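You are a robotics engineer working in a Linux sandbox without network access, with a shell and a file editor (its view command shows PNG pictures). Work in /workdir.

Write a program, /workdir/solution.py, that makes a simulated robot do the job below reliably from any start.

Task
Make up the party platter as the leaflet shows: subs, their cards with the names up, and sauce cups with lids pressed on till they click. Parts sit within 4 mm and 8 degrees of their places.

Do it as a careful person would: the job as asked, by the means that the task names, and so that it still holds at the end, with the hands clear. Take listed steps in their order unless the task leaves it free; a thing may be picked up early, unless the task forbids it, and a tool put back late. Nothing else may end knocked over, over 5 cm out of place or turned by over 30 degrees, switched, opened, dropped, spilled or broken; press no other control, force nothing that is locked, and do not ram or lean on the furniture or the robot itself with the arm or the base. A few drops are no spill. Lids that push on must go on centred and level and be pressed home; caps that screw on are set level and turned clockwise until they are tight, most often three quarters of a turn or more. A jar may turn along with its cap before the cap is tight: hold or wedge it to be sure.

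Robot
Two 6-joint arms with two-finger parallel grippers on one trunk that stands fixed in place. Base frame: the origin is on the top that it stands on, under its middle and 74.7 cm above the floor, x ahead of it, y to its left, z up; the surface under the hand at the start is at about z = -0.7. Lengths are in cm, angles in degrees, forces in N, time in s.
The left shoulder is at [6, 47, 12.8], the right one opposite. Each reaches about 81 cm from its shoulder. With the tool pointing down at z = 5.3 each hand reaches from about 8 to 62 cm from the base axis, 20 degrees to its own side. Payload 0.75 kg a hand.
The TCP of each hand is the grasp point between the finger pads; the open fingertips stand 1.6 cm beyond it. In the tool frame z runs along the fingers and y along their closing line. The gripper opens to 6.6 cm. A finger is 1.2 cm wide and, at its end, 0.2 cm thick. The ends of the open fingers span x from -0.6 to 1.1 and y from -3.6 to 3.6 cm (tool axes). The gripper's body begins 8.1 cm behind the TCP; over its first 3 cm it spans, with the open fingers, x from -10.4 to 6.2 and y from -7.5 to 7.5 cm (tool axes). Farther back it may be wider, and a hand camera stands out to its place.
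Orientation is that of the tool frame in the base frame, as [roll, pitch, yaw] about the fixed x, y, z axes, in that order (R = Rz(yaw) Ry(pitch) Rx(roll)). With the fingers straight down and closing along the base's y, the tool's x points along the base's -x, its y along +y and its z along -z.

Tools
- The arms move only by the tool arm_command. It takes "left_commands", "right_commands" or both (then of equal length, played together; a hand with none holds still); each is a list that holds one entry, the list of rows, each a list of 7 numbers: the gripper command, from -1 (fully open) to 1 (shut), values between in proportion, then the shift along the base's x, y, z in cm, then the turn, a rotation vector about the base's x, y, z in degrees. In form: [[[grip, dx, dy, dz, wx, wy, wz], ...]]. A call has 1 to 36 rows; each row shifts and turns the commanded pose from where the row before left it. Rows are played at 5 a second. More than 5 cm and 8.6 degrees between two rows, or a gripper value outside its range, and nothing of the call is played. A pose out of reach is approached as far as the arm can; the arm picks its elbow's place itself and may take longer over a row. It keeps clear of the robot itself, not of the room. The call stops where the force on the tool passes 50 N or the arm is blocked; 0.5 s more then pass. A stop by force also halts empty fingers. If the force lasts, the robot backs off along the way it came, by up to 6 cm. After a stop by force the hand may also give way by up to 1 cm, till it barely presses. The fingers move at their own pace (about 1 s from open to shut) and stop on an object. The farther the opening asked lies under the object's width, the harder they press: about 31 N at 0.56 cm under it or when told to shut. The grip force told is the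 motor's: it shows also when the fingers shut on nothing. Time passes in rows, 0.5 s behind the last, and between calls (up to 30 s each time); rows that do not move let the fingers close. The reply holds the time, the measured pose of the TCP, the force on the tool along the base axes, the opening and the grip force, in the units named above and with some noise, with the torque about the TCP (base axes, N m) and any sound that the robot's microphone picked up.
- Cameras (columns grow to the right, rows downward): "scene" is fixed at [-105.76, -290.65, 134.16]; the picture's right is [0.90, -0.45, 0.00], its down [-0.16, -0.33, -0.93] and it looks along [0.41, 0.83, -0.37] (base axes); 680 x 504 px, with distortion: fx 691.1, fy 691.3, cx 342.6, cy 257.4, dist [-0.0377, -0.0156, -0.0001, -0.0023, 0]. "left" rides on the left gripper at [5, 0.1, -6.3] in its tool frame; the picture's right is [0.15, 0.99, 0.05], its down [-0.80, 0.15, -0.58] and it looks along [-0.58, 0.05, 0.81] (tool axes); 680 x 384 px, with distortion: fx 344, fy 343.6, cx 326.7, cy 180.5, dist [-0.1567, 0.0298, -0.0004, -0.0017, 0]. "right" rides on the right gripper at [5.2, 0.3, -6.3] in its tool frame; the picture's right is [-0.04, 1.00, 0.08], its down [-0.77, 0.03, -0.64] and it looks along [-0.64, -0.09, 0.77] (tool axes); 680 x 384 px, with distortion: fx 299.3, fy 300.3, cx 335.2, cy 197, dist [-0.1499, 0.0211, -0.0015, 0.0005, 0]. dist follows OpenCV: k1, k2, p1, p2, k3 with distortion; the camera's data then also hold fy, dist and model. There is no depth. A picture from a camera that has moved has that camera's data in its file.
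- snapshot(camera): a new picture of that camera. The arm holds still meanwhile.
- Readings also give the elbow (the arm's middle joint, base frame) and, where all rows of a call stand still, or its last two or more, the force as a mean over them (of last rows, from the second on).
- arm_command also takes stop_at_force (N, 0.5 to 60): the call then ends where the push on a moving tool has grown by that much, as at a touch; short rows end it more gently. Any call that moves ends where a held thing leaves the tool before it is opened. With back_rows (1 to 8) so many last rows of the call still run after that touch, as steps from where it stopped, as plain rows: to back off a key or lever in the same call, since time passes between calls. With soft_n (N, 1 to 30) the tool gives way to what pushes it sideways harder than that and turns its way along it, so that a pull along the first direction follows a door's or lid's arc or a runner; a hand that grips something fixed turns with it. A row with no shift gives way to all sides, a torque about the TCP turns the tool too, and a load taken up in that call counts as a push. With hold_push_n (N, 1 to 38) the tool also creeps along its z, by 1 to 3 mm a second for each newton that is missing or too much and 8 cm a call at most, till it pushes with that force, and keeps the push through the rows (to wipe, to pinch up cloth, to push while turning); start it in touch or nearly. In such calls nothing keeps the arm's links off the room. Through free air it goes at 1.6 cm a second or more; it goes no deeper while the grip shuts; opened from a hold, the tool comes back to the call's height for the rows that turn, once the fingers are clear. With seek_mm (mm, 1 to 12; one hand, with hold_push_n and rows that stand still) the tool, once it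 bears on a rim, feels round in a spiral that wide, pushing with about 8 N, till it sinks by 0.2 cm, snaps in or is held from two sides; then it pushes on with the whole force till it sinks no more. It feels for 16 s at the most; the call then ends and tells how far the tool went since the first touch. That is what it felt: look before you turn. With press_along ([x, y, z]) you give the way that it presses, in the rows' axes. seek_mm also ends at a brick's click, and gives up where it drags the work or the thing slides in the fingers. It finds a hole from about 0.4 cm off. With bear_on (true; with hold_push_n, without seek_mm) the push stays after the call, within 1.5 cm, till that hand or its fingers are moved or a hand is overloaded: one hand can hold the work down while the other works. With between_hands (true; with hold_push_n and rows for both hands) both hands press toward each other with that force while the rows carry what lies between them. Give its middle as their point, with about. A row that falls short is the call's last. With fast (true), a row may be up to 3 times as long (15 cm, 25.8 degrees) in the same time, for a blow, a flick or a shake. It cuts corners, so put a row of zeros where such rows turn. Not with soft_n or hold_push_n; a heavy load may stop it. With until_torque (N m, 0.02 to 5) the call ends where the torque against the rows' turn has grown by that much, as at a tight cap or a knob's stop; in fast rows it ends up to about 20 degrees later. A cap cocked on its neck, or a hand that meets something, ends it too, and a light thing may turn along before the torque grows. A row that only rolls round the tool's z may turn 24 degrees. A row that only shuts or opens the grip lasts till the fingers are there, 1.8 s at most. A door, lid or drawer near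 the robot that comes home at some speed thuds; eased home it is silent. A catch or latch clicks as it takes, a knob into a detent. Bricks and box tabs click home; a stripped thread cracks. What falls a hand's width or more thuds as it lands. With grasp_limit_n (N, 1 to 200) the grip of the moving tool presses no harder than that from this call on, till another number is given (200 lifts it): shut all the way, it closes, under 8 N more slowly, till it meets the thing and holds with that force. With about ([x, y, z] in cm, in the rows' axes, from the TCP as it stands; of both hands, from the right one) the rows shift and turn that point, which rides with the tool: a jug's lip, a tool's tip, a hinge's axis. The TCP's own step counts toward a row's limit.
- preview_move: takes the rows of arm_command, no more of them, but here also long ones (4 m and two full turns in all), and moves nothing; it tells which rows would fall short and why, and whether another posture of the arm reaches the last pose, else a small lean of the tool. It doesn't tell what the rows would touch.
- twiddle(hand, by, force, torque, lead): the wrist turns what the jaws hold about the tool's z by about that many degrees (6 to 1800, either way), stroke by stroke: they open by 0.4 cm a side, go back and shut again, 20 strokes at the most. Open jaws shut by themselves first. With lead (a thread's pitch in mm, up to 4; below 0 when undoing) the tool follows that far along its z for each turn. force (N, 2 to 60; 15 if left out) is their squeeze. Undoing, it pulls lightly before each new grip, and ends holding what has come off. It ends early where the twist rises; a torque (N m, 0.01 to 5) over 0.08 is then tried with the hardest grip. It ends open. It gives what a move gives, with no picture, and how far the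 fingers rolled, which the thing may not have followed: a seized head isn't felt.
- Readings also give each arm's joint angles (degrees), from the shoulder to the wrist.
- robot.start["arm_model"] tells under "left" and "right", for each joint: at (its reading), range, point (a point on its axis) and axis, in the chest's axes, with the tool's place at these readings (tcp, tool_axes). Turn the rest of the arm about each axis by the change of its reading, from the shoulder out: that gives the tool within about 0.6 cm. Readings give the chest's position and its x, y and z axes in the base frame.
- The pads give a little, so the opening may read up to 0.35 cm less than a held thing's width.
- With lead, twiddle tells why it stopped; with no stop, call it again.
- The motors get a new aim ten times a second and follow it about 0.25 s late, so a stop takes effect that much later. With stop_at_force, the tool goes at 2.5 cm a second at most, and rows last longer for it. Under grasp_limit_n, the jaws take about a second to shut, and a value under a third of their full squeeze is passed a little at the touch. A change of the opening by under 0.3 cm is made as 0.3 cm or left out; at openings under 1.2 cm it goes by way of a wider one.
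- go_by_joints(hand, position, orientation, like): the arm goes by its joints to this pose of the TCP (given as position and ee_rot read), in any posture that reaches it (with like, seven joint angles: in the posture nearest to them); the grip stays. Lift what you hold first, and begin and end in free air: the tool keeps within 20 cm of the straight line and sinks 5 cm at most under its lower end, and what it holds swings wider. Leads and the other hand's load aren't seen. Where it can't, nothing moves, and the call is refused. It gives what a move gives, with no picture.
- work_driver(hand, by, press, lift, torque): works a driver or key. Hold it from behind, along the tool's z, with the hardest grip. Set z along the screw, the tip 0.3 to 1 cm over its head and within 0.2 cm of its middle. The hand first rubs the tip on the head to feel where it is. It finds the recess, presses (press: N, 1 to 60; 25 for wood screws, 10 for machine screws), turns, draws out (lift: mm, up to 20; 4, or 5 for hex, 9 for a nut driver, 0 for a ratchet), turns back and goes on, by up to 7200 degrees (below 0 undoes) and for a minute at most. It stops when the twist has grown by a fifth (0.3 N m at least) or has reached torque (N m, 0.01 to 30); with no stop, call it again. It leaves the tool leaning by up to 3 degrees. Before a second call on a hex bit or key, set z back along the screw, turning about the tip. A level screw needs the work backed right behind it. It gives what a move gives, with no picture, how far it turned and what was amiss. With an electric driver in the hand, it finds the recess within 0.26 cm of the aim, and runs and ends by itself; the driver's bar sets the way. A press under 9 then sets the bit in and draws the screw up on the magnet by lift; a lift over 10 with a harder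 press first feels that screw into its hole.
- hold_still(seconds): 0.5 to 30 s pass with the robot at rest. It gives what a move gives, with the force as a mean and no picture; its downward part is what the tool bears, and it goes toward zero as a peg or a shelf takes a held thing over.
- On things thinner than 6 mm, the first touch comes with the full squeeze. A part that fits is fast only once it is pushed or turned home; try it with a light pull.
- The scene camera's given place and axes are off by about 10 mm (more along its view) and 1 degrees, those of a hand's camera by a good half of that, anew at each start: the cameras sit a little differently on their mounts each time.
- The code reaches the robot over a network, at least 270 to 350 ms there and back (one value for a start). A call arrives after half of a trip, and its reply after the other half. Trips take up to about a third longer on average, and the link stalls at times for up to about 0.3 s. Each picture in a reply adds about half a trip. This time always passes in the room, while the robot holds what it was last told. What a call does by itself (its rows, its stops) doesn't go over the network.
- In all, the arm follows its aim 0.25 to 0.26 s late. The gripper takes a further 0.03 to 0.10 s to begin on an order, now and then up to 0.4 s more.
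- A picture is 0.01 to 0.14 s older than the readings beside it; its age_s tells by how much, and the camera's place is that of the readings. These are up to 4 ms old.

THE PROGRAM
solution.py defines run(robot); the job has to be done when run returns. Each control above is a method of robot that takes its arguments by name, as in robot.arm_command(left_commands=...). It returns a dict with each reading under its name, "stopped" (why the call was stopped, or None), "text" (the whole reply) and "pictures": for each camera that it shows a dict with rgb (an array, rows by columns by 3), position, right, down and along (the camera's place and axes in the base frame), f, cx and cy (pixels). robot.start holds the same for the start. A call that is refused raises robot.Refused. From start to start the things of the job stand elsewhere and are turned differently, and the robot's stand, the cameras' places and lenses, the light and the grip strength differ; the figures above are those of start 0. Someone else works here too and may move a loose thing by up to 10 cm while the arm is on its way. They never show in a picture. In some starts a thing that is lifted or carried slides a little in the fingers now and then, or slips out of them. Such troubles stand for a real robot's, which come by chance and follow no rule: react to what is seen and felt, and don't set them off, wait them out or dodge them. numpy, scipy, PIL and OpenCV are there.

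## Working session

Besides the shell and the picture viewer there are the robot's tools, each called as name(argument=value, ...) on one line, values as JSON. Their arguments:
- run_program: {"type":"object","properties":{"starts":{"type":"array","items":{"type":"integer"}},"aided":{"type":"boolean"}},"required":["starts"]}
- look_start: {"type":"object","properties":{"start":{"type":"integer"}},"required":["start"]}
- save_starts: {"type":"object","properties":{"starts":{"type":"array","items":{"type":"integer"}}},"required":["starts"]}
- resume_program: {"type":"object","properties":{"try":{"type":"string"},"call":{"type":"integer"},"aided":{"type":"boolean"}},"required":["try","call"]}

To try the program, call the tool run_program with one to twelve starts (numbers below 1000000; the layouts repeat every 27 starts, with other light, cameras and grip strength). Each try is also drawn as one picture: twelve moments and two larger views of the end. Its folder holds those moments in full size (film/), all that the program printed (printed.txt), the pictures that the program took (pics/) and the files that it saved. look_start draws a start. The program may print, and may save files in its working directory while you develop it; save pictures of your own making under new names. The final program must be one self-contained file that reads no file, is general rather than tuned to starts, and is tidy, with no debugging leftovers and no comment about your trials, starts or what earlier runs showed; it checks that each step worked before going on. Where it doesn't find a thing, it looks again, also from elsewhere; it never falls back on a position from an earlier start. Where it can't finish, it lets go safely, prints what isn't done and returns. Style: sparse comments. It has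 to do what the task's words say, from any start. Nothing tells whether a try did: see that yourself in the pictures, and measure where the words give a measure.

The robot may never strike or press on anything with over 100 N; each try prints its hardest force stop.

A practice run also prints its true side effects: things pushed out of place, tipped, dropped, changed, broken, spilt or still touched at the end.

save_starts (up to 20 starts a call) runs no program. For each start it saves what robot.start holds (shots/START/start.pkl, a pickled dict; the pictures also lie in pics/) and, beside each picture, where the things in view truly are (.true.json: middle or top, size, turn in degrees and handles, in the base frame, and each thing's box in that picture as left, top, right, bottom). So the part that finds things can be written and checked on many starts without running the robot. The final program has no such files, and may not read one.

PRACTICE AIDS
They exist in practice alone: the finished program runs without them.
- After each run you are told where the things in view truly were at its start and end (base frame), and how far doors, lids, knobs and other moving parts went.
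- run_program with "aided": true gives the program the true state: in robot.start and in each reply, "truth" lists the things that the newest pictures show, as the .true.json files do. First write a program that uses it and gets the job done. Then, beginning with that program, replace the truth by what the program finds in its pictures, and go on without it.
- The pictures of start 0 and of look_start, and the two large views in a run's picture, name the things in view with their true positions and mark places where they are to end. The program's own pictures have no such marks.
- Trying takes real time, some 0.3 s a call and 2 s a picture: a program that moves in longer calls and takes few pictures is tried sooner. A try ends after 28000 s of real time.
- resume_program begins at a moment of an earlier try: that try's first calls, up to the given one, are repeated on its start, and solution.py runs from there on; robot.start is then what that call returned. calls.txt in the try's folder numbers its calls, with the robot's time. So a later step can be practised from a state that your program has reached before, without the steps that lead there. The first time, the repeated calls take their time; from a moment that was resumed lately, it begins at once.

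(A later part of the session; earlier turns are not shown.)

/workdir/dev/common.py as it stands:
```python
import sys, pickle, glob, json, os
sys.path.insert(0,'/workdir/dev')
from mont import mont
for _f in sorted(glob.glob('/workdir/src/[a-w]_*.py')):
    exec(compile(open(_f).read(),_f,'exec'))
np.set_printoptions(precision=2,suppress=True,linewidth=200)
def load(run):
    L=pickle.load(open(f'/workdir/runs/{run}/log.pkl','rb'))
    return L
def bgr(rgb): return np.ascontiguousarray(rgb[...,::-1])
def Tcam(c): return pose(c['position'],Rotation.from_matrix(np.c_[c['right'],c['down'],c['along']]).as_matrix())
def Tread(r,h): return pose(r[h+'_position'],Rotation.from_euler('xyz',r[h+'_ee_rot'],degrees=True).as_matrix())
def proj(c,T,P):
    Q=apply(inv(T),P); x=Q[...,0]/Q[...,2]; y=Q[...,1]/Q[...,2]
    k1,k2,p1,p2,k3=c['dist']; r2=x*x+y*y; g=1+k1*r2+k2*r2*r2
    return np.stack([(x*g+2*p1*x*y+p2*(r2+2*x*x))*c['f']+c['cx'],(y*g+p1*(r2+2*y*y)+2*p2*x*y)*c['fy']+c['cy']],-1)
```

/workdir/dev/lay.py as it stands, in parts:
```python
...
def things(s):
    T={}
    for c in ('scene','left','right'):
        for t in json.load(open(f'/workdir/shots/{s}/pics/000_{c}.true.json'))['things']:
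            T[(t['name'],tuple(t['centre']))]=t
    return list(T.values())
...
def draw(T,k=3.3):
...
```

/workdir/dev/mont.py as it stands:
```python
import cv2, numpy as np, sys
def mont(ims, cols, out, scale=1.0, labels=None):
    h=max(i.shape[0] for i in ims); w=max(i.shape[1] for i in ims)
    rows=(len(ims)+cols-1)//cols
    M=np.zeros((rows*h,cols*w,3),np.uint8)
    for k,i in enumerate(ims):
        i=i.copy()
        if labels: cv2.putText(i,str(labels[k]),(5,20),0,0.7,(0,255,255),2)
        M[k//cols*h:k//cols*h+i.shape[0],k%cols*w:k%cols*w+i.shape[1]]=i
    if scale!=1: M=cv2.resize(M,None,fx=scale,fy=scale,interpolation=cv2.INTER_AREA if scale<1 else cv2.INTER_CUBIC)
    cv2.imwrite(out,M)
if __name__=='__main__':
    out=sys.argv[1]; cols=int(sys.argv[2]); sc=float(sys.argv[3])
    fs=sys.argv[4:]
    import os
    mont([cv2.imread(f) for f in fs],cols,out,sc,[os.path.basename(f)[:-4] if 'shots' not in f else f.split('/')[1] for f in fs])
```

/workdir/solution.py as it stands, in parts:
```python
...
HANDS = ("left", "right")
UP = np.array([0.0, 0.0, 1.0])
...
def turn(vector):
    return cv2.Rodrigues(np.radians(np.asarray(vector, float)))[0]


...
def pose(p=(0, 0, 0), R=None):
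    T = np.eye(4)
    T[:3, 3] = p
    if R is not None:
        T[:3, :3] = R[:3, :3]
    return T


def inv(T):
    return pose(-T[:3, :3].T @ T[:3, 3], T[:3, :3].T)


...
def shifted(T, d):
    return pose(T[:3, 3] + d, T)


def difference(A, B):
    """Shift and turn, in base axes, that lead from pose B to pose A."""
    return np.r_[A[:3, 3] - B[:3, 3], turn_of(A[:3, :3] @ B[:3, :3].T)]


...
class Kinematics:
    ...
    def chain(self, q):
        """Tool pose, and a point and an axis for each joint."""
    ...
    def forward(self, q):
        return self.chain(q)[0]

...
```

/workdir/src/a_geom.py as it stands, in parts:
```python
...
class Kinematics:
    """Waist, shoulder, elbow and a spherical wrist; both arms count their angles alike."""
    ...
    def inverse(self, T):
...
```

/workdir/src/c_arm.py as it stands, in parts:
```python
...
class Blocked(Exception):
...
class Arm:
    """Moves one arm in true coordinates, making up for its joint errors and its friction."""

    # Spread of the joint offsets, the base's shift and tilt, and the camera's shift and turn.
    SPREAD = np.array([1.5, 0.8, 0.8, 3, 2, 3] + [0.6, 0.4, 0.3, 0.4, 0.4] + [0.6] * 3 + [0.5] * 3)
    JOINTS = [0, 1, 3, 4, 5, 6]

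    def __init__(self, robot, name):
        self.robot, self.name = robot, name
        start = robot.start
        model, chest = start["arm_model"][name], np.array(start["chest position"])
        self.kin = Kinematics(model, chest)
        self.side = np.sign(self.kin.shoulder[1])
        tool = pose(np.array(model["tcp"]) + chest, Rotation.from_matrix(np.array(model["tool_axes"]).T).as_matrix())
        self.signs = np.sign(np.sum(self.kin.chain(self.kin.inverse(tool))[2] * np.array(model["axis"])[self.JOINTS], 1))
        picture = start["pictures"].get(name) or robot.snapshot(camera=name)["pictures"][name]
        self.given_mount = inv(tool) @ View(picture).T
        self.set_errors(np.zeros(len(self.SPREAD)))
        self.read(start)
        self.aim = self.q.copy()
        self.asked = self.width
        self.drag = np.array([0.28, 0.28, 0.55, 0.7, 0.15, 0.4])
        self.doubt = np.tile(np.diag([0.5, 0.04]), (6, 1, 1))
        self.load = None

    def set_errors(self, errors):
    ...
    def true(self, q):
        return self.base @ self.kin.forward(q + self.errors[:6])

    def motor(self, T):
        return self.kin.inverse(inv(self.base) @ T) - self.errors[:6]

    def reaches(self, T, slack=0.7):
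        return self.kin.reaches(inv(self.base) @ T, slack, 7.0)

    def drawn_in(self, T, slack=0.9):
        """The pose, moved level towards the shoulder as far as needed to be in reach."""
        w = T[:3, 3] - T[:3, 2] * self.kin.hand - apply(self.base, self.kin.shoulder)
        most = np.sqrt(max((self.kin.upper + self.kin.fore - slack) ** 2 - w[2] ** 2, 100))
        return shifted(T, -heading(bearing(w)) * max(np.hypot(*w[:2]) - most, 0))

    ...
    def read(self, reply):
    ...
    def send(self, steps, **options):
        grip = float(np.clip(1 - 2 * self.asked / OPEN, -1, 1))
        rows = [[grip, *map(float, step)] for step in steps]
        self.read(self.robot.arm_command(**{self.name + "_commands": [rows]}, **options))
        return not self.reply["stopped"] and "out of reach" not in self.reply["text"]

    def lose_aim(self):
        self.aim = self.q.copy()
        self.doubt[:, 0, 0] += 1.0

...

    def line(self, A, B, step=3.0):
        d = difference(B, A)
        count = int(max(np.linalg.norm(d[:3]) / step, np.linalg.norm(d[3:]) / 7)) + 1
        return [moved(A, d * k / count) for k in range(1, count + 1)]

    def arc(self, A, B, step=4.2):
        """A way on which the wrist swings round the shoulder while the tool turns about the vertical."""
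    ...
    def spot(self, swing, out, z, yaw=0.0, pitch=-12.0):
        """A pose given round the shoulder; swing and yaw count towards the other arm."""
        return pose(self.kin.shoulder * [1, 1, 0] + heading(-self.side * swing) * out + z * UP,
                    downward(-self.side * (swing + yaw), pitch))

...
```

View /tmp/m.png

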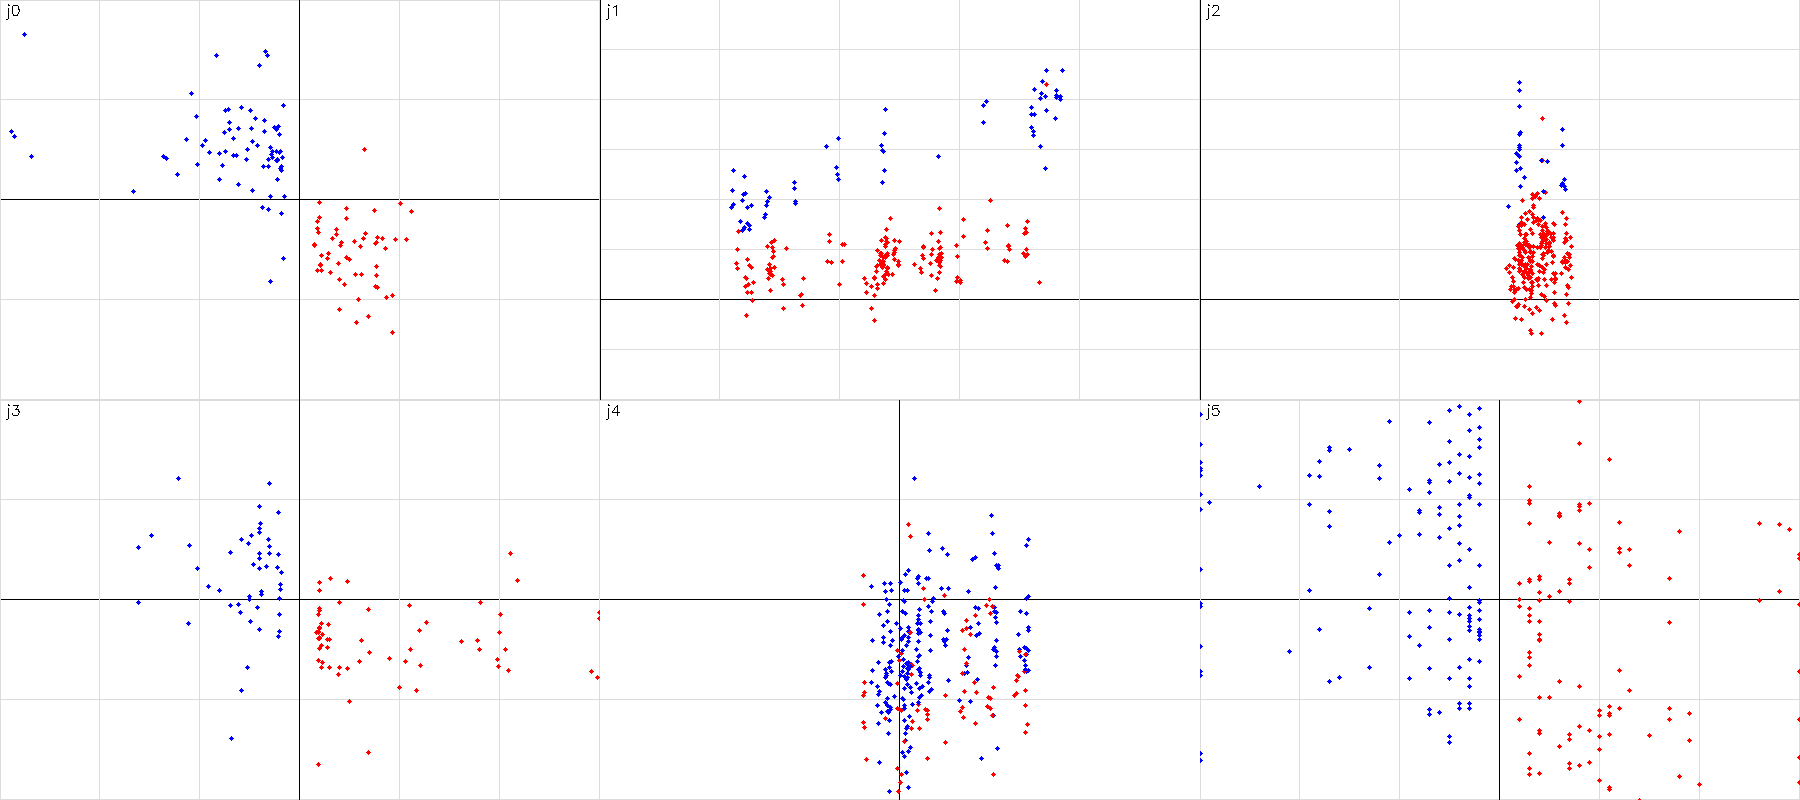

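```bash
cd /workdir && python3 - <<'E'
import re
s=open('src/c_arm.py').read()
s=s.replace('''    JOINTS = [0, 1, 3, 4, 5, 6]
''','''    JOINTS = [0, 1, 3, 4, 5, 6]
    # Each joint rests off its command by its drag, its drag and its sag under load, and a local bias.
    PLAY = np.array([[0.3, 0.1, 0.15, 0.22, 0.11, 0.36], [0, 0.17, 0.25, 0, 0, 0], [0, 0.36, 0.4, 0.3, 0.5, 0], [0] * 6])
    PLAY_SPREAD = np.array([[0.06] * 6, [0, 0.04, 0.06, 0, 0, 0], [0, 0.06, 0.1, 0.3, 0.3, 0], [0.08] * 6])
''')
s=s.replace('''        self.aim = self.q.copy()
        self.asked = self.width
        self.drag = np.array([0.28, 0.28, 0.55, 0.7, 0.15, 0.4])
        self.doubt = np.tile(np.diag([0.5, 0.04]), (6, 1, 1))
''','''        self.asked = self.width
        self.play = self.PLAY.copy()
        self.doubt = np.diag(np.r_[np.zeros(6), self.PLAY_SPREAD.ravel()] ** 2)
        self.lose_aim(0.3)
''')
a=s.index('    def lose_aim'); b=s.index('    def line(')
s=s[:a]+'''    def lag_terms(self, q, way):
        T, points, axes = self.kin.chain(q)
        levers = [-np.cross(axes, c - points)[:, 2] / 30 for c in (points[2], points[3], T[:3, 3])]
        weight = levers[0] * (np.arange(6) < 2) + levers[1] + 0.7 * levers[2]
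        return np.array([-way, -way * np.abs(weight), weight, np.ones(6)])

    def aim_for(self, q, way, push=0):
        return self.kin.forward(q + push - np.sum(self.lag_terms(q, way) * self.play, 0))

    def lose_aim(self, by=1.0):
        self.aim = self.aim_for(self.q, np.zeros(6))
        self.doubt[:6], self.doubt[:, :6] = 0, 0
        self.doubt[:6, :6] = by ** 2 * np.eye(6)

    def follow(self, path, rest=1, free=True, **options):
        """Plays poses one a row. Each joint is led by its lag, which free moves keep measuring."""
        start, aim, steps = self.q, self.aim, []
        q, way, run, pace = start, np.zeros(6), np.zeros(6), 0
        for T in path:
            change = self.motor(T) - q
            go = np.abs(change) > 0.03
            run = np.where(go & (np.sign(change) != way), 0, run) + go * np.abs(change)
            way = np.where(go, np.sign(change), way)
            q, pace = q + go * change, 0.5 * pace + np.abs(change).max()
            last, aim = aim, self.aim_for(q, way)
            step = difference(aim, last)
            pieces = int(max(np.linalg.norm(step[:3]) / 4.95, np.linalg.norm(step[3:]) / 8.5)) + 1
            steps += [step / pieces] * pieces
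        steps += [np.zeros(6)] * rest
        for k in range(0, len(steps), 36):
            if not self.send(steps[k:k + 36], **options):
                self.lose_aim()
                raise Blocked(self.reply["stopped"] or "out of reach")
        self.aim = aim
        fade = np.r_[np.ones(24), [np.exp(-np.abs(q - start).max() / 30)] * 6]
        self.doubt = self.doubt * np.outer(fade, fade) + np.diag((1 - fade ** 2) * self.PLAY_SPREAD[3, 0] ** 2)
        if free:
            self.learn_play(q, way, np.where(run > 0.1, 0.06 + 0.015 * pace, np.where(way, 0.12, 10)))

    def learn_play(self, q, way, noise):
        T, points, axes = self.kin.chain(q)
        J = np.c_[np.radians(np.cross(axes, T[:3, 3] - points)), axes @ T[:3, :3]].T
        H = np.hstack([np.linalg.inv(J), *map(np.diag, self.lag_terms(q, way))])
        gain = self.doubt @ H.T @ np.linalg.inv(H @ self.doubt @ H.T + np.diag(noise ** 2))
        change = gain @ (self.q - q)
        self.aim = shifted(self.aim @ pose(R=turn(change[3:6])), change[:3])
        self.play += change[6:].reshape(4, 6)
        self.doubt -= gain @ H @ self.doubt

'''+s[b:]
open('src/c_arm.py','w').write(s)
E
cat > src/x_exp3.py <<'E'

import pickle
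def run(robot):
    np.set_printoptions(precision=2, suppress=True, linewidth=200)
    log = []
    rng = np.random.default_rng(2)
    arms = [Arm(robot, n) for n in HANDS]
    def play(arm, path, rest, kind):
        arm.follow(path, rest)
        log.append(dict(hand=arm.name, kind=kind, goal=path[-1], cmd=arm.aim, q=arm.q.copy(), force=arm.force, torque=arm.reply[arm.name + '_wrist_torque'], err=difference(arm.T, path[-1]), qerr=arm.q - arm.motor(path[-1])))
    for arm in arms:
        play(arm, arm.line(arm.T, arm.drawn_in(shifted(arm.T, max(24 - arm.T[2, 3], 0) * UP))), 1, 'up')
        play(arm, arm.arc(arm.T, arm.spot(0, 26, 27, 0)), 1, 'up')
    for arm in arms:
        n = 0
        while n < 12:
            T = arm.spot(rng.uniform(0, 70), rng.uniform(25, 62), rng.uniform(14, 20), rng.uniform(-80, 80), rng.uniform(-10, 35))
            if not arm.reaches(T, 1.) or T[0, 3] > 44 and abs(T[1, 3]) < 40 or not arm.reaches(shifted(T, -4 * UP), 1.):
                continue
            n += 1
            play(arm, arm.arc(arm.T, T), 1, 'arc')
            T = shifted(T, -3 * UP)
            play(arm, arm.line(arm.T, T, 1.0), 1, 'down')
            for k in range(2):
                play(arm, [T], 2, 'settle%d' % k)
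            T = shifted(T, -1 * UP)
            play(arm, arm.line(arm.T, T, 0.3), 1, 'down2')
        play(arm, arm.arc(arm.T, arm.spot(0, 26, 27, 0)), 1, 'arc')
        print(arm.play)
    for kind in ('up', 'arc', 'down', 'settle0', 'settle1', 'down2'):
        e = np.array([np.r_[m['err'], m['qerr']] for m in log if m['kind'] == kind])
        print(kind.ljust(8), np.sqrt((e ** 2).mean(0)), np.abs(e[:, :3]).max(0))
    pickle.dump(dict(log=log, start={k: v for k, v in robot.start.items() if k != 'pictures'}), open('log.pkl', 'wb'))
E
cat src/[a-d]_*.py src/x_exp3.py > solution.py
```

```text
(no output)
```

run_program(starts=[0,16], aided=true)

```text
start 0: the program ran to its end; ended at 248 s after 126 calls; force stops 0; side effects: none; picture: runs/009_start0/film.png
truly, at the start (base frame, cm): party platter middle [35.4, -4.3, 0.1], turned -88.0 degrees; ham sub middle [12.6, -1.2, 1.8], turned 5.0 degrees; ham sub middle [44.1, 43.9, 2.3], turned -166.0 degrees; ham card middle [41.7, -28.9, 3.6], turned -102.0 degrees; turkey sub middle [31.3, 20.2, 3.0], turned 2.0 degrees; turkey sub middle [41.3, 20.1, 3.0], turned 88.0 degrees; turkey card middle [51.0, -30.9, 3.6], turned -102.0 degrees; veggie sub middle [43.7, 31.0, 3.0], turned 176.0 degrees; veggie sub middle [24.3, 34.8, 3.0], turned 32.0 degrees; veggie card middle [46.3, -29.9, 3.6], turned -102.0 degrees; marinara sauce cup middle [28.2, -60.7, 1.0], turned -17.0 degrees; garlic sauce cup middle [19.7, -35.0, 1.0], turned -59.0 degrees; pesto sauce cup middle [17.9, -9.0, 1.0], turned -93.0 degrees; sauce lid middle [25.4, -48.9, -0.2], turned -170.0 degrees; sauce lid middle [59.9, -48.9, -0.2], turned 13.0 degrees; sauce lid middle [43.5, -44.8, -0.2], turned -66.0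 degrees
truly, at the end (base frame, cm): party platter middle [35.4, -4.3, 0.1], turned -88.0 degrees; ham sub middle [12.6, -1.2, 1.8], turned 5.0 degrees; ham sub middle [44.1, 43.9, 2.3], turned -166.0 degrees; ham card middle [41.7, -28.9, 3.6], turned -102.0 degrees; turkey sub middle [31.3, 20.2, 3.0], turned 2.0 degrees; turkey sub middle [41.3, 20.1, 3.0], turned 88.0 degrees; turkey card middle [51.0, -30.9, 3.6], turned -102.0 degrees; veggie sub middle [43.7, 31.0, 3.0], turned 176.0 degrees; veggie sub middle [24.3, 34.8, 3.0], turned 32.0 degrees; veggie card middle [46.3, -29.9, 3.6], turned -102.0 degrees; marinara sauce cup middle [28.2, -60.7, 1.0], turned -17.0 degrees; garlic sauce cup middle [19.7, -35.0, 1.0], turned -59.0 degrees; pesto sauce cup middle [17.9, -9.0, 1.0], turned -93.0 degrees; honey mustard sauce cup middle [18.8, -26.7, 1.0], turned -168.0 degrees; sauce lid middle [25.4, -48.9, -0.2], turned -170.0 degrees; sauce lid middle [59.9, -48.9, -0.2], turned 13.0 degrees
[[ 0.31  0.15  0.13  0.07  0.07  0.25]
 [ 0.    0.17  0.2   0.    0.    0.  ]
 [ 0.    0.37  0.27  0.48  0.77  0.  ]
 [-0.12 -0.11  0.06  0.01 -0.07  0.11]]
[[ 0.31  0.15  0.1   0.1   0.1   0.3 ]
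 [ 0.    0.18  0.19  0.    0.    0.  ]
 [ 0.    0.34  0.33  0.55  1.08  0.  ]
 [-0.02 -0.04 -0.06  0.09  0.02 -0.19]]
up       [0.09 0.06 0.17 0.29 0.15 0.1  0.16 0.15 0.43 0.24 0.17 0.2 ] [0.13 0.12 0.23]
arc      [0.16 0.14 0.12 0.18 0.19 0.21 0.26 0.27 0.36 0.21 0.28 0.34] [0.42 0.34 0.28]
down     [0.08 0.08 0.07 0.15 0.17 0.22 0.12 0.14 0.24 0.18 0.25 0.28] [0.25 0.22 0.16]
settle0  [0.06 0.07 0.08 0.18 0.18 0.27 0.14 0.12 0.13 0.27 0.24 0.43] [0.2  0.16 0.19]
settle1  [0.05 0.07 0.08 0.17 0.17 0.15 0.09 0.11 0.19 0.15 0.21 0.17] [0.1  0.14 0.18]
down2    [0.06 0.05 0.07 0.12 0.15 0.23 0.1  0.16 0.21 0.14 0.22 0.29] [0.12 0.14 0.17]

start 16: the program ran to its end; ended at 248 s after 126 calls; force stops 0; side effects: none; picture: runs/009_start16/film.png
truly, at the start (base frame, cm): party platter middle [31.2, -19.5, 0.4], turned -175.0 degrees; ham sub middle [13.3, 7.2, 2.0], turned -101.0 degrees; ham sub middle [18.5, 25.6, 3.2], turned -117.0 degrees; ham card middle [50.4, -34.5, 3.6], turned 109.0 degrees; turkey sub middle [28.0, 21.2, 3.2], turned 23.0 degrees; turkey sub middle [34.1, 29.4, 3.2], turned -129.0 degrees; turkey card middle [42.2, -37.4, 3.6], turned 109.0 degrees; veggie sub middle [39.8, 12.3, 3.2], turned -97.0 degrees; veggie sub middle [31.0, 9.2, 3.2], turned -160.0 degrees; veggie card middle [46.3, -36.0, 3.6], turned 109.0 degrees; marinara sauce cup middle [37.1, -55.3, 1.3], turned -98.0 degrees; garlic sauce cup middle [44.5, -59.8, 1.3], turned 75.0 degrees; pesto sauce cup middle [30.6, -37.9, 1.3], turned 17.0 degrees; honey mustard sauce cup middle [47.7, -49.6, 1.3], turned -54.0 degrees; sauce lid middle [32.8, -63.3, 0.1], turned 78.0 degrees; sauce lid middle [59.0, -64.0, 0.1], turned -71.0 degrees
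truly, at the end (base frame, cm): party platter middle [31.2, -19.5, 0.4], turned -175.0 degrees; ham sub middle [13.3, 7.2, 2.0], turned -101.0 degrees; ham sub middle [18.5, 25.6, 3.2], turned -117.0 degrees; ham card middle [50.4, -34.5, 3.6], turned 109.0 degrees; turkey sub middle [28.0, 21.2, 3.2], turned 23.0 degrees; turkey sub middle [34.1, 29.4, 3.2], turned -129.0 degrees; turkey card middle [42.2, -37.4, 3.6], turned 109.0 degrees; veggie sub middle [39.8, 12.3, 3.2], turned -97.0 degrees; veggie sub middle [31.0, 9.2, 3.2], turned -160.0 degrees; veggie card middle [46.3, -36.0, 3.6], turned 109.0 degrees; marinara sauce cup middle [37.1, -55.3, 1.3], turned -98.0 degrees; garlic sauce cup middle [44.5, -59.8, 1.3], turned 75.0 degrees; pesto sauce cup middle [30.6, -37.9, 1.3], turned 17.0 degrees; honey mustard sauce cup middle [47.7, -49.6, 1.3], turned -54.0 degrees; sauce lid middle [32.8, -63.3, 0.1], turned 78.0 degrees; sauce lid middle [59.0, -64.0, 0.1], turned -71.0 degrees
[[ 0.27  0.15  0.19  0.07  0.1   0.33]
 [ 0.    0.18  0.23  0.    0.    0.  ]
 [ 0.    0.35  0.38  0.63 -0.13  0.  ]
 [ 0.06  0.15 -0.24 -0.12  0.01  0.05]]
[[ 0.25  0.09  0.14  0.06  0.07  0.24]
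 [ 0.    0.17  0.22  0.    0.    0.  ]
 [ 0.    0.37  0.44  1.28  0.12  0.  ]
 [ 0.1  -0.06  0.03 -0.08 -0.07 -0.14]]
up       [0.17 0.15 0.15 0.32 0.18 0.13 0.21 0.29 0.29 0.35 0.17 0.2 ] [0.27 0.29 0.27]
arc      [0.18 0.2  0.22 0.24 0.23 0.32 0.41 0.33 0.65 0.24 0.42 0.4 ] [0.43 0.61 0.73]
down     [0.12 0.1  0.16 0.21 0.23 0.17 0.25 0.27 0.35 0.22 0.33 0.36] [0.33 0.26 0.46]
settle0  [0.07 0.06 0.1  0.15 0.15 0.18 0.1  0.13 0.16 0.17 0.19 0.2 ] [0.16 0.16 0.28]
settle1  [0.06 0.08 0.08 0.15 0.21 0.19 0.12 0.14 0.15 0.23 0.22 0.22] [0.13 0.21 0.19]
down2    [0.07 0.07 0.12 0.14 0.16 0.17 0.11 0.19 0.25 0.18 0.27 0.23] [0.14 0.15 0.29]
```

```bash
cd /workdir && cat > /tmp/k.py <<'E'
import sys; sys.path.insert(0,'/workdir/dev')
from common import *
for run in sys.argv[1:]:
    L=load(run); st=L['start']
    for h in HANDS:
        kin=Kinematics(st['arm_model'][h],np.array(st['chest position']))
        X=[];Y=[]
        for m in L['log']:
            if m['hand']!=h: continue
            T,p,a=kin.chain(m['q'])
            tau=np.cross(a,T[:3,3]-p)@m['force']/100+a@np.array(m['torque'])
            X.append(np.radians(m['q']-kin.inverse(m['cmd']))); Y.append(tau)
        X=np.array(X);Y=np.array(Y)
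        print(run,h,[ (round(np.polyfit(X[:,j],Y[:,j],1)[0]),round(np.corrcoef(X[:,j],Y[:,j])[0,1],2)) for j in range(6)], Y.std(0))
E
python3 /tmp/k.py 009_start0 009_start16 | sed 's/np.float64//g'; ls runs/004_start0/pics | head -50; ls runs/007_start0/pics | wc -l
```

```text
009_start0 left [(23, (0.49)), (34, (0.44)), (127, (0.84)), (-7, (-0.13)), (-34, (-0.16)), (6, (0.75))] [0.25 0.63 1.26 0.13 0.7  0.05]
009_start0 right [(25, (0.4)), (10, (0.19)), (108, (0.73)), (-2, (-0.05)), (-11, (-0.06)), (6, (0.61))] [0.32 0.56 1.2  0.17 0.85 0.06]
009_start16 left [(23, (0.54)), (20, (0.31)), (98, (0.79)), (11, (0.22)), (-41, (-0.22)), (6, (0.69))] [0.25 0.65 1.33 0.16 0.72 0.05]
009_start16 right [(15, (0.25)), (6, (0.1)), (97, (0.76)), (-8, (-0.17)), (-40, (-0.2)), (6, (0.61))] [0.31 0.73 1.46 0.17 0.98 0.06]
000_left.json
000_left.png
000_right.json
000_right.png
000_scene.json
000_scene.png
002_left.json
002_left.png
004_right.json
004_right.png
007_right.json
007_right.png
009_right.json
009_right.png
011_right.json
011_right.png
014_right.json
014_right.png
016_right.json
016_right.png
018_right.json
018_right.png
021_right.json
021_right.png
024_right.json
024_right.png
026_right.json
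026_right.png
028_right.json
028_right.png
031_right.json
031_right.png
033_left.json
033_left.png
035_left.json
035_left.png
038_left.json
038_left.png
040_left.json
040_left.png
90
```

```bash
cd /workdir && python3 dev/mont.py /tmp/m.png 3 0.95 $(ls runs/004_start0/pics/*.png | grep -v scene | tail -n +3 | head -18)
```

```text
(no output)
```

View /tmp/m.png

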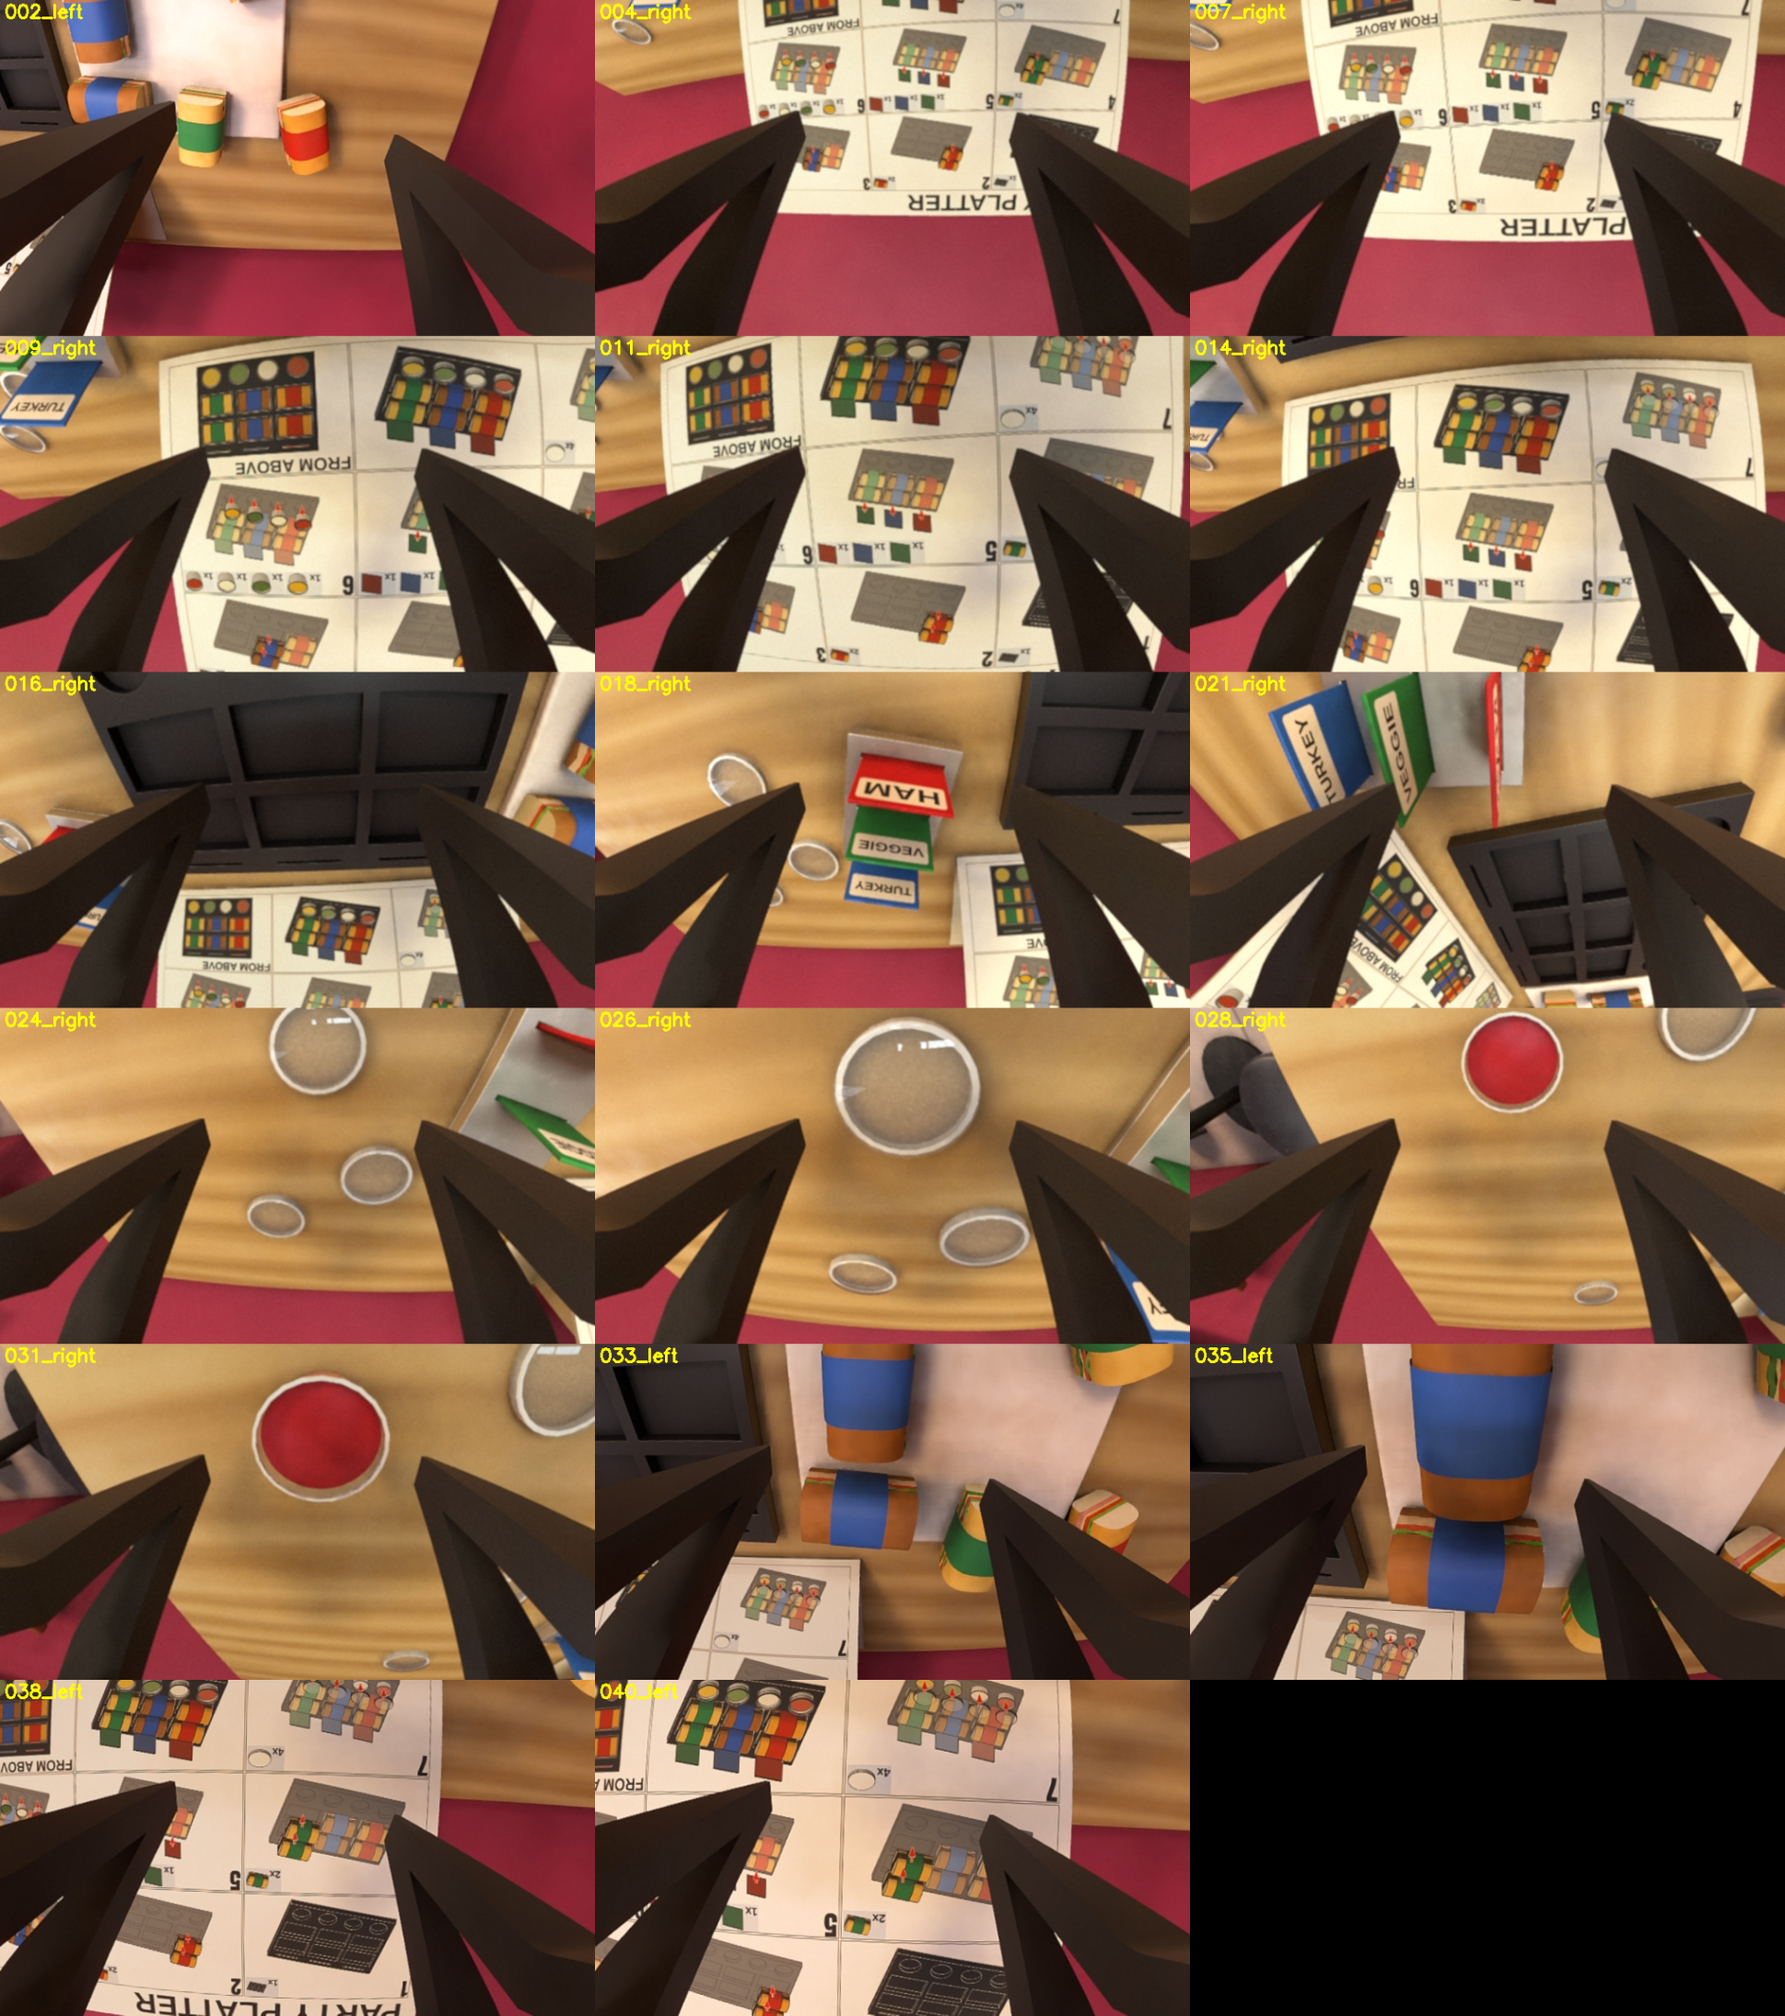

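save_starts(starts=[40,41,42,43,44,45,46,47,48,49,50,51,52,53,54,55,56,57,58,59])

```text
shots/40: start.pkl, pics/000_scene.true.json, pics/000_right.true.json, pics/000_left.true.json
shots/41: start.pkl, pics/000_scene.true.json, pics/000_right.true.json, pics/000_left.true.json
shots/42: start.pkl, pics/000_scene.true.json, pics/000_right.true.json, pics/000_left.true.json
shots/43: start.pkl, pics/000_scene.true.json, pics/000_right.true.json, pics/000_left.true.json
shots/44: start.pkl, pics/000_scene.true.json, pics/000_right.true.json, pics/000_left.true.json
shots/45: start.pkl, pics/000_scene.true.json, pics/000_right.true.json, pics/000_left.true.json
shots/46: start.pkl, pics/000_scene.true.json, pics/000_right.true.json, pics/000_left.true.json
shots/47: start.pkl, pics/000_scene.true.json, pics/000_right.true.json, pics/000_left.true.json
shots/48: start.pkl, pics/000_scene.true.json, pics/000_right.true.json, pics/000_left.true.json
shots/49: start.pkl, pics/000_scene.true.json, pics/000_right.true.json, pics/000_left.true.json
shots/50: start.pkl, pics/000_scene.true.json, pics/000_right.true.json, pics/000_left.true.json
shots/51: start.pkl, pics/000_scene.true.json, pics/000_right.true.json, pics/000_left.true.json
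shots/52: start.pkl, pics/000_scene.true.json, pics/000_right.true.json, pics/000_left.true.json
shots/53: start.pkl, pics/000_scene.true.json, pics/000_right.true.json, pics/000_left.true.json
shots/54: start.pkl, pics/000_scene.true.json, pics/000_right.true.json, pics/000_left.true.json
shots/55: start.pkl, pics/000_scene.true.json, pics/000_right.true.json, pics/000_left.true.json
shots/56: start.pkl, pics/000_scene.true.json, pics/000_right.true.json, pics/000_left.true.json
shots/57: start.pkl, pics/000_scene.true.json, pics/000_right.true.json, pics/000_left.true.json
shots/58: start.pkl, pics/000_scene.true.json, pics/000_right.true.json, pics/000_left.true.json
shots/59: start.pkl, pics/000_scene.true.json, pics/000_right.true.json, pics/000_left.true.json
```

save_starts(starts=[60,61,62,63,64,65,66,67,68,69,70,71,72,73,74,75,76,77,78,79])

```text
shots/60: start.pkl, pics/000_scene.true.json, pics/000_right.true.json, pics/000_left.true.json
shots/61: start.pkl, pics/000_scene.true.json, pics/000_right.true.json, pics/000_left.true.json
shots/62: start.pkl, pics/000_scene.true.json, pics/000_right.true.json, pics/000_left.true.json
shots/63: start.pkl, pics/000_scene.true.json, pics/000_right.true.json, pics/000_left.true.json
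shots/64: start.pkl, pics/000_scene.true.json, pics/000_right.true.json, pics/000_left.true.json
shots/65: start.pkl, pics/000_scene.true.json, pics/000_right.true.json, pics/000_left.true.json
shots/66: start.pkl, pics/000_scene.true.json, pics/000_right.true.json, pics/000_left.true.json
shots/67: start.pkl, pics/000_scene.true.json, pics/000_right.true.json, pics/000_left.true.json
shots/68: start.pkl, pics/000_scene.true.json, pics/000_right.true.json, pics/000_left.true.json
shots/69: start.pkl, pics/000_scene.true.json, pics/000_right.true.json, pics/000_left.true.json
shots/70: start.pkl, pics/000_scene.true.json, pics/000_right.true.json, pics/000_left.true.json
shots/71: start.pkl, pics/000_scene.true.json, pics/000_right.true.json, pics/000_left.true.json
shots/72: start.pkl, pics/000_scene.true.json, pics/000_right.true.json, pics/000_left.true.json
shots/73: start.pkl, pics/000_scene.true.json, pics/000_right.true.json, pics/000_left.true.json
shots/74: start.pkl, pics/000_scene.true.json, pics/000_right.true.json, pics/000_left.true.json
shots/75: start.pkl, pics/000_scene.true.json, pics/000_right.true.json, pics/000_left.true.json
shots/76: start.pkl, pics/000_scene.true.json, pics/000_right.true.json, pics/000_left.true.json
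shots/77: start.pkl, pics/000_scene.true.json, pics/000_right.true.json, pics/000_left.true.json
shots/78: start.pkl, pics/000_scene.true.json, pics/000_right.true.json, pics/000_left.true.json
shots/79: start.pkl, pics/000_scene.true.json, pics/000_right.true.json, pics/000_left.true.json
```

save_starts(starts=[80,81,82,83,84,85,86,87,88,89,90,91,92,93,94,95,96,97,98,99])

```text
shots/80: start.pkl, pics/000_scene.true.json, pics/000_right.true.json, pics/000_left.true.json
shots/81: start.pkl, pics/000_scene.true.json, pics/000_right.true.json, pics/000_left.true.json
shots/82: start.pkl, pics/000_scene.true.json, pics/000_right.true.json, pics/000_left.true.json
shots/83: start.pkl, pics/000_scene.true.json, pics/000_right.true.json, pics/000_left.true.json
shots/84: start.pkl, pics/000_scene.true.json, pics/000_right.true.json, pics/000_left.true.json
shots/85: start.pkl, pics/000_scene.true.json, pics/000_right.true.json, pics/000_left.true.json
shots/86: start.pkl, pics/000_scene.true.json, pics/000_right.true.json, pics/000_left.true.json
shots/87: start.pkl, pics/000_scene.true.json, pics/000_right.true.json, pics/000_left.true.json
shots/88: start.pkl, pics/000_scene.true.json, pics/000_right.true.json, pics/000_left.true.json
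shots/89: start.pkl, pics/000_scene.true.json, pics/000_right.true.json, pics/000_left.true.json
shots/90: start.pkl, pics/000_scene.true.json, pics/000_right.true.json, pics/000_left.true.json
shots/91: start.pkl, pics/000_scene.true.json, pics/000_right.true.json, pics/000_left.true.json
shots/92: start.pkl, pics/000_scene.true.json, pics/000_right.true.json, pics/000_left.true.json
shots/93: start.pkl, pics/000_scene.true.json, pics/000_right.true.json, pics/000_left.true.json
shots/94: start.pkl, pics/000_scene.true.json, pics/000_right.true.json, pics/000_left.true.json
shots/95: start.pkl, pics/000_scene.true.json, pics/000_right.true.json, pics/000_left.true.json
shots/96: start.pkl, pics/000_scene.true.json, pics/000_right.true.json, pics/000_left.true.json
shots/97: start.pkl, pics/000_scene.true.json, pics/000_right.true.json, pics/000_left.true.json
shots/98: start.pkl, pics/000_scene.true.json, pics/000_right.true.json, pics/000_left.true.json
shots/99: start.pkl, pics/000_scene.true.json, pics/000_right.true.json, pics/000_left.true.json
```

```bash
cd /workdir && cat > /tmp/s.py <<'E'
import sys; sys.path.insert(0,'/workdir/dev')
from lay import *
from collections import Counter
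C=Counter()
for s in range(100):
    T=things(s)
    for t in T: C[t['name']]+=1
    odd=[(t['name'],t['tilt'],t['size'],t['centre']) for t in T if t['tilt']>(30 if 'sub' in t['name'] else 2)]
    p=[t for t in T if 'platter' in t['name']]
    if odd or abs(p[0]['yaw']+90)>25: print(s,s%27,p[0]['centre'],p[0]['yaw'],odd)
print(C)
print(json.load(open('/workdir/shots/41/pics/000_left.true.json')).keys())
mont([draw(things(s)) for s in (0,27,54,81,3,30,57,84,11,38,65,92)],4,'/tmp/m.png',0.8)
E
python3 /tmp/s.py
```

```text
3 3 [31.3, 7.6, 0.7] 1.0 []
4 4 [40.7, -1.1, 0.0] 92.0 []
11 11 [39.0, -8.7, 0.8] -88.0 [('turkey sub', 90, [7.5, 4.8, 4.6], [55.9, 26.4, 2.4])]
16 16 [31.2, -19.5, 0.4] -175.0 []
22 22 [42.2, 10.8, 0.0] -97.0 [('ham sub', 90, [7.4, 4.7, 4.5], [36.5, 71.5, 1.6])]
27 0 [35.4, -4.3, 0.1] -88.0 [('ham sub', 177, [8.4, 5.3, 5.1], [41.7, 50.4, 1.8])]
30 3 [31.3, 7.6, 0.7] 1.0 []
31 4 [40.7, -1.1, 0.0] 92.0 []
38 11 [39.0, -8.7, 0.8] -88.0 [('turkey sub', 90, [7.5, 4.8, 4.6], [57.0, 26.7, 2.4])]
43 16 [31.2, -19.5, 0.4] -175.0 []
49 22 [42.2, 10.8, 0.0] -97.0 [('ham sub', 90, [7.4, 4.7, 4.5], [36.5, 71.5, 1.6])]
57 3 [31.3, 7.6, 0.7] 1.0 []
58 4 [40.7, -1.1, 0.0] 92.0 []
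65 11 [39.0, -8.7, 0.8] -88.0 [('turkey sub', 90, [7.5, 4.8, 4.6], [56.9, 26.7, 2.4])]
70 16 [31.2, -19.5, 0.4] -175.0 []
76 22 [42.2, 10.8, 0.0] -97.0 [('ham sub', 90, [7.4, 4.7, 4.5], [36.2, 72.8, 1.6])]
77 23 [38.4, -19.6, 0.6] -90.0 [('ham sub', 177, [8.4, 5.3, 5.1], [31.9, 37.9, 2.3])]
84 3 [31.3, 7.6, 0.7] 1.0 []
85 4 [40.7, -1.1, 0.0] 92.0 []
91 10 [38.8, 0.0, 0.6] -84.0 [('turkey sub', 177, [8.3, 5.2, 5.0], [38.3, 57.6, 2.2])]
92 11 [39.0, -8.7, 0.8] -88.0 [('turkey sub', 90, [7.5, 4.8, 4.6], [55.9, 26.5, 2.4])]
97 16 [31.2, -19.5, 0.4] -175.0 []
Counter({'sauce lid': 233, 'turkey sub': 200, 'veggie sub': 200, 'ham sub': 199, 'party platter': 100, 'ham card': 100, 'turkey card': 100, 'veggie card': 99, 'pesto sauce cup': 97, 'marinara sauce cup': 92, 'honey mustard sauce cup': 89, 'garlic sauce cup': 88, 'sub board': 3})
dict_keys(['time_s', 'things'])
```

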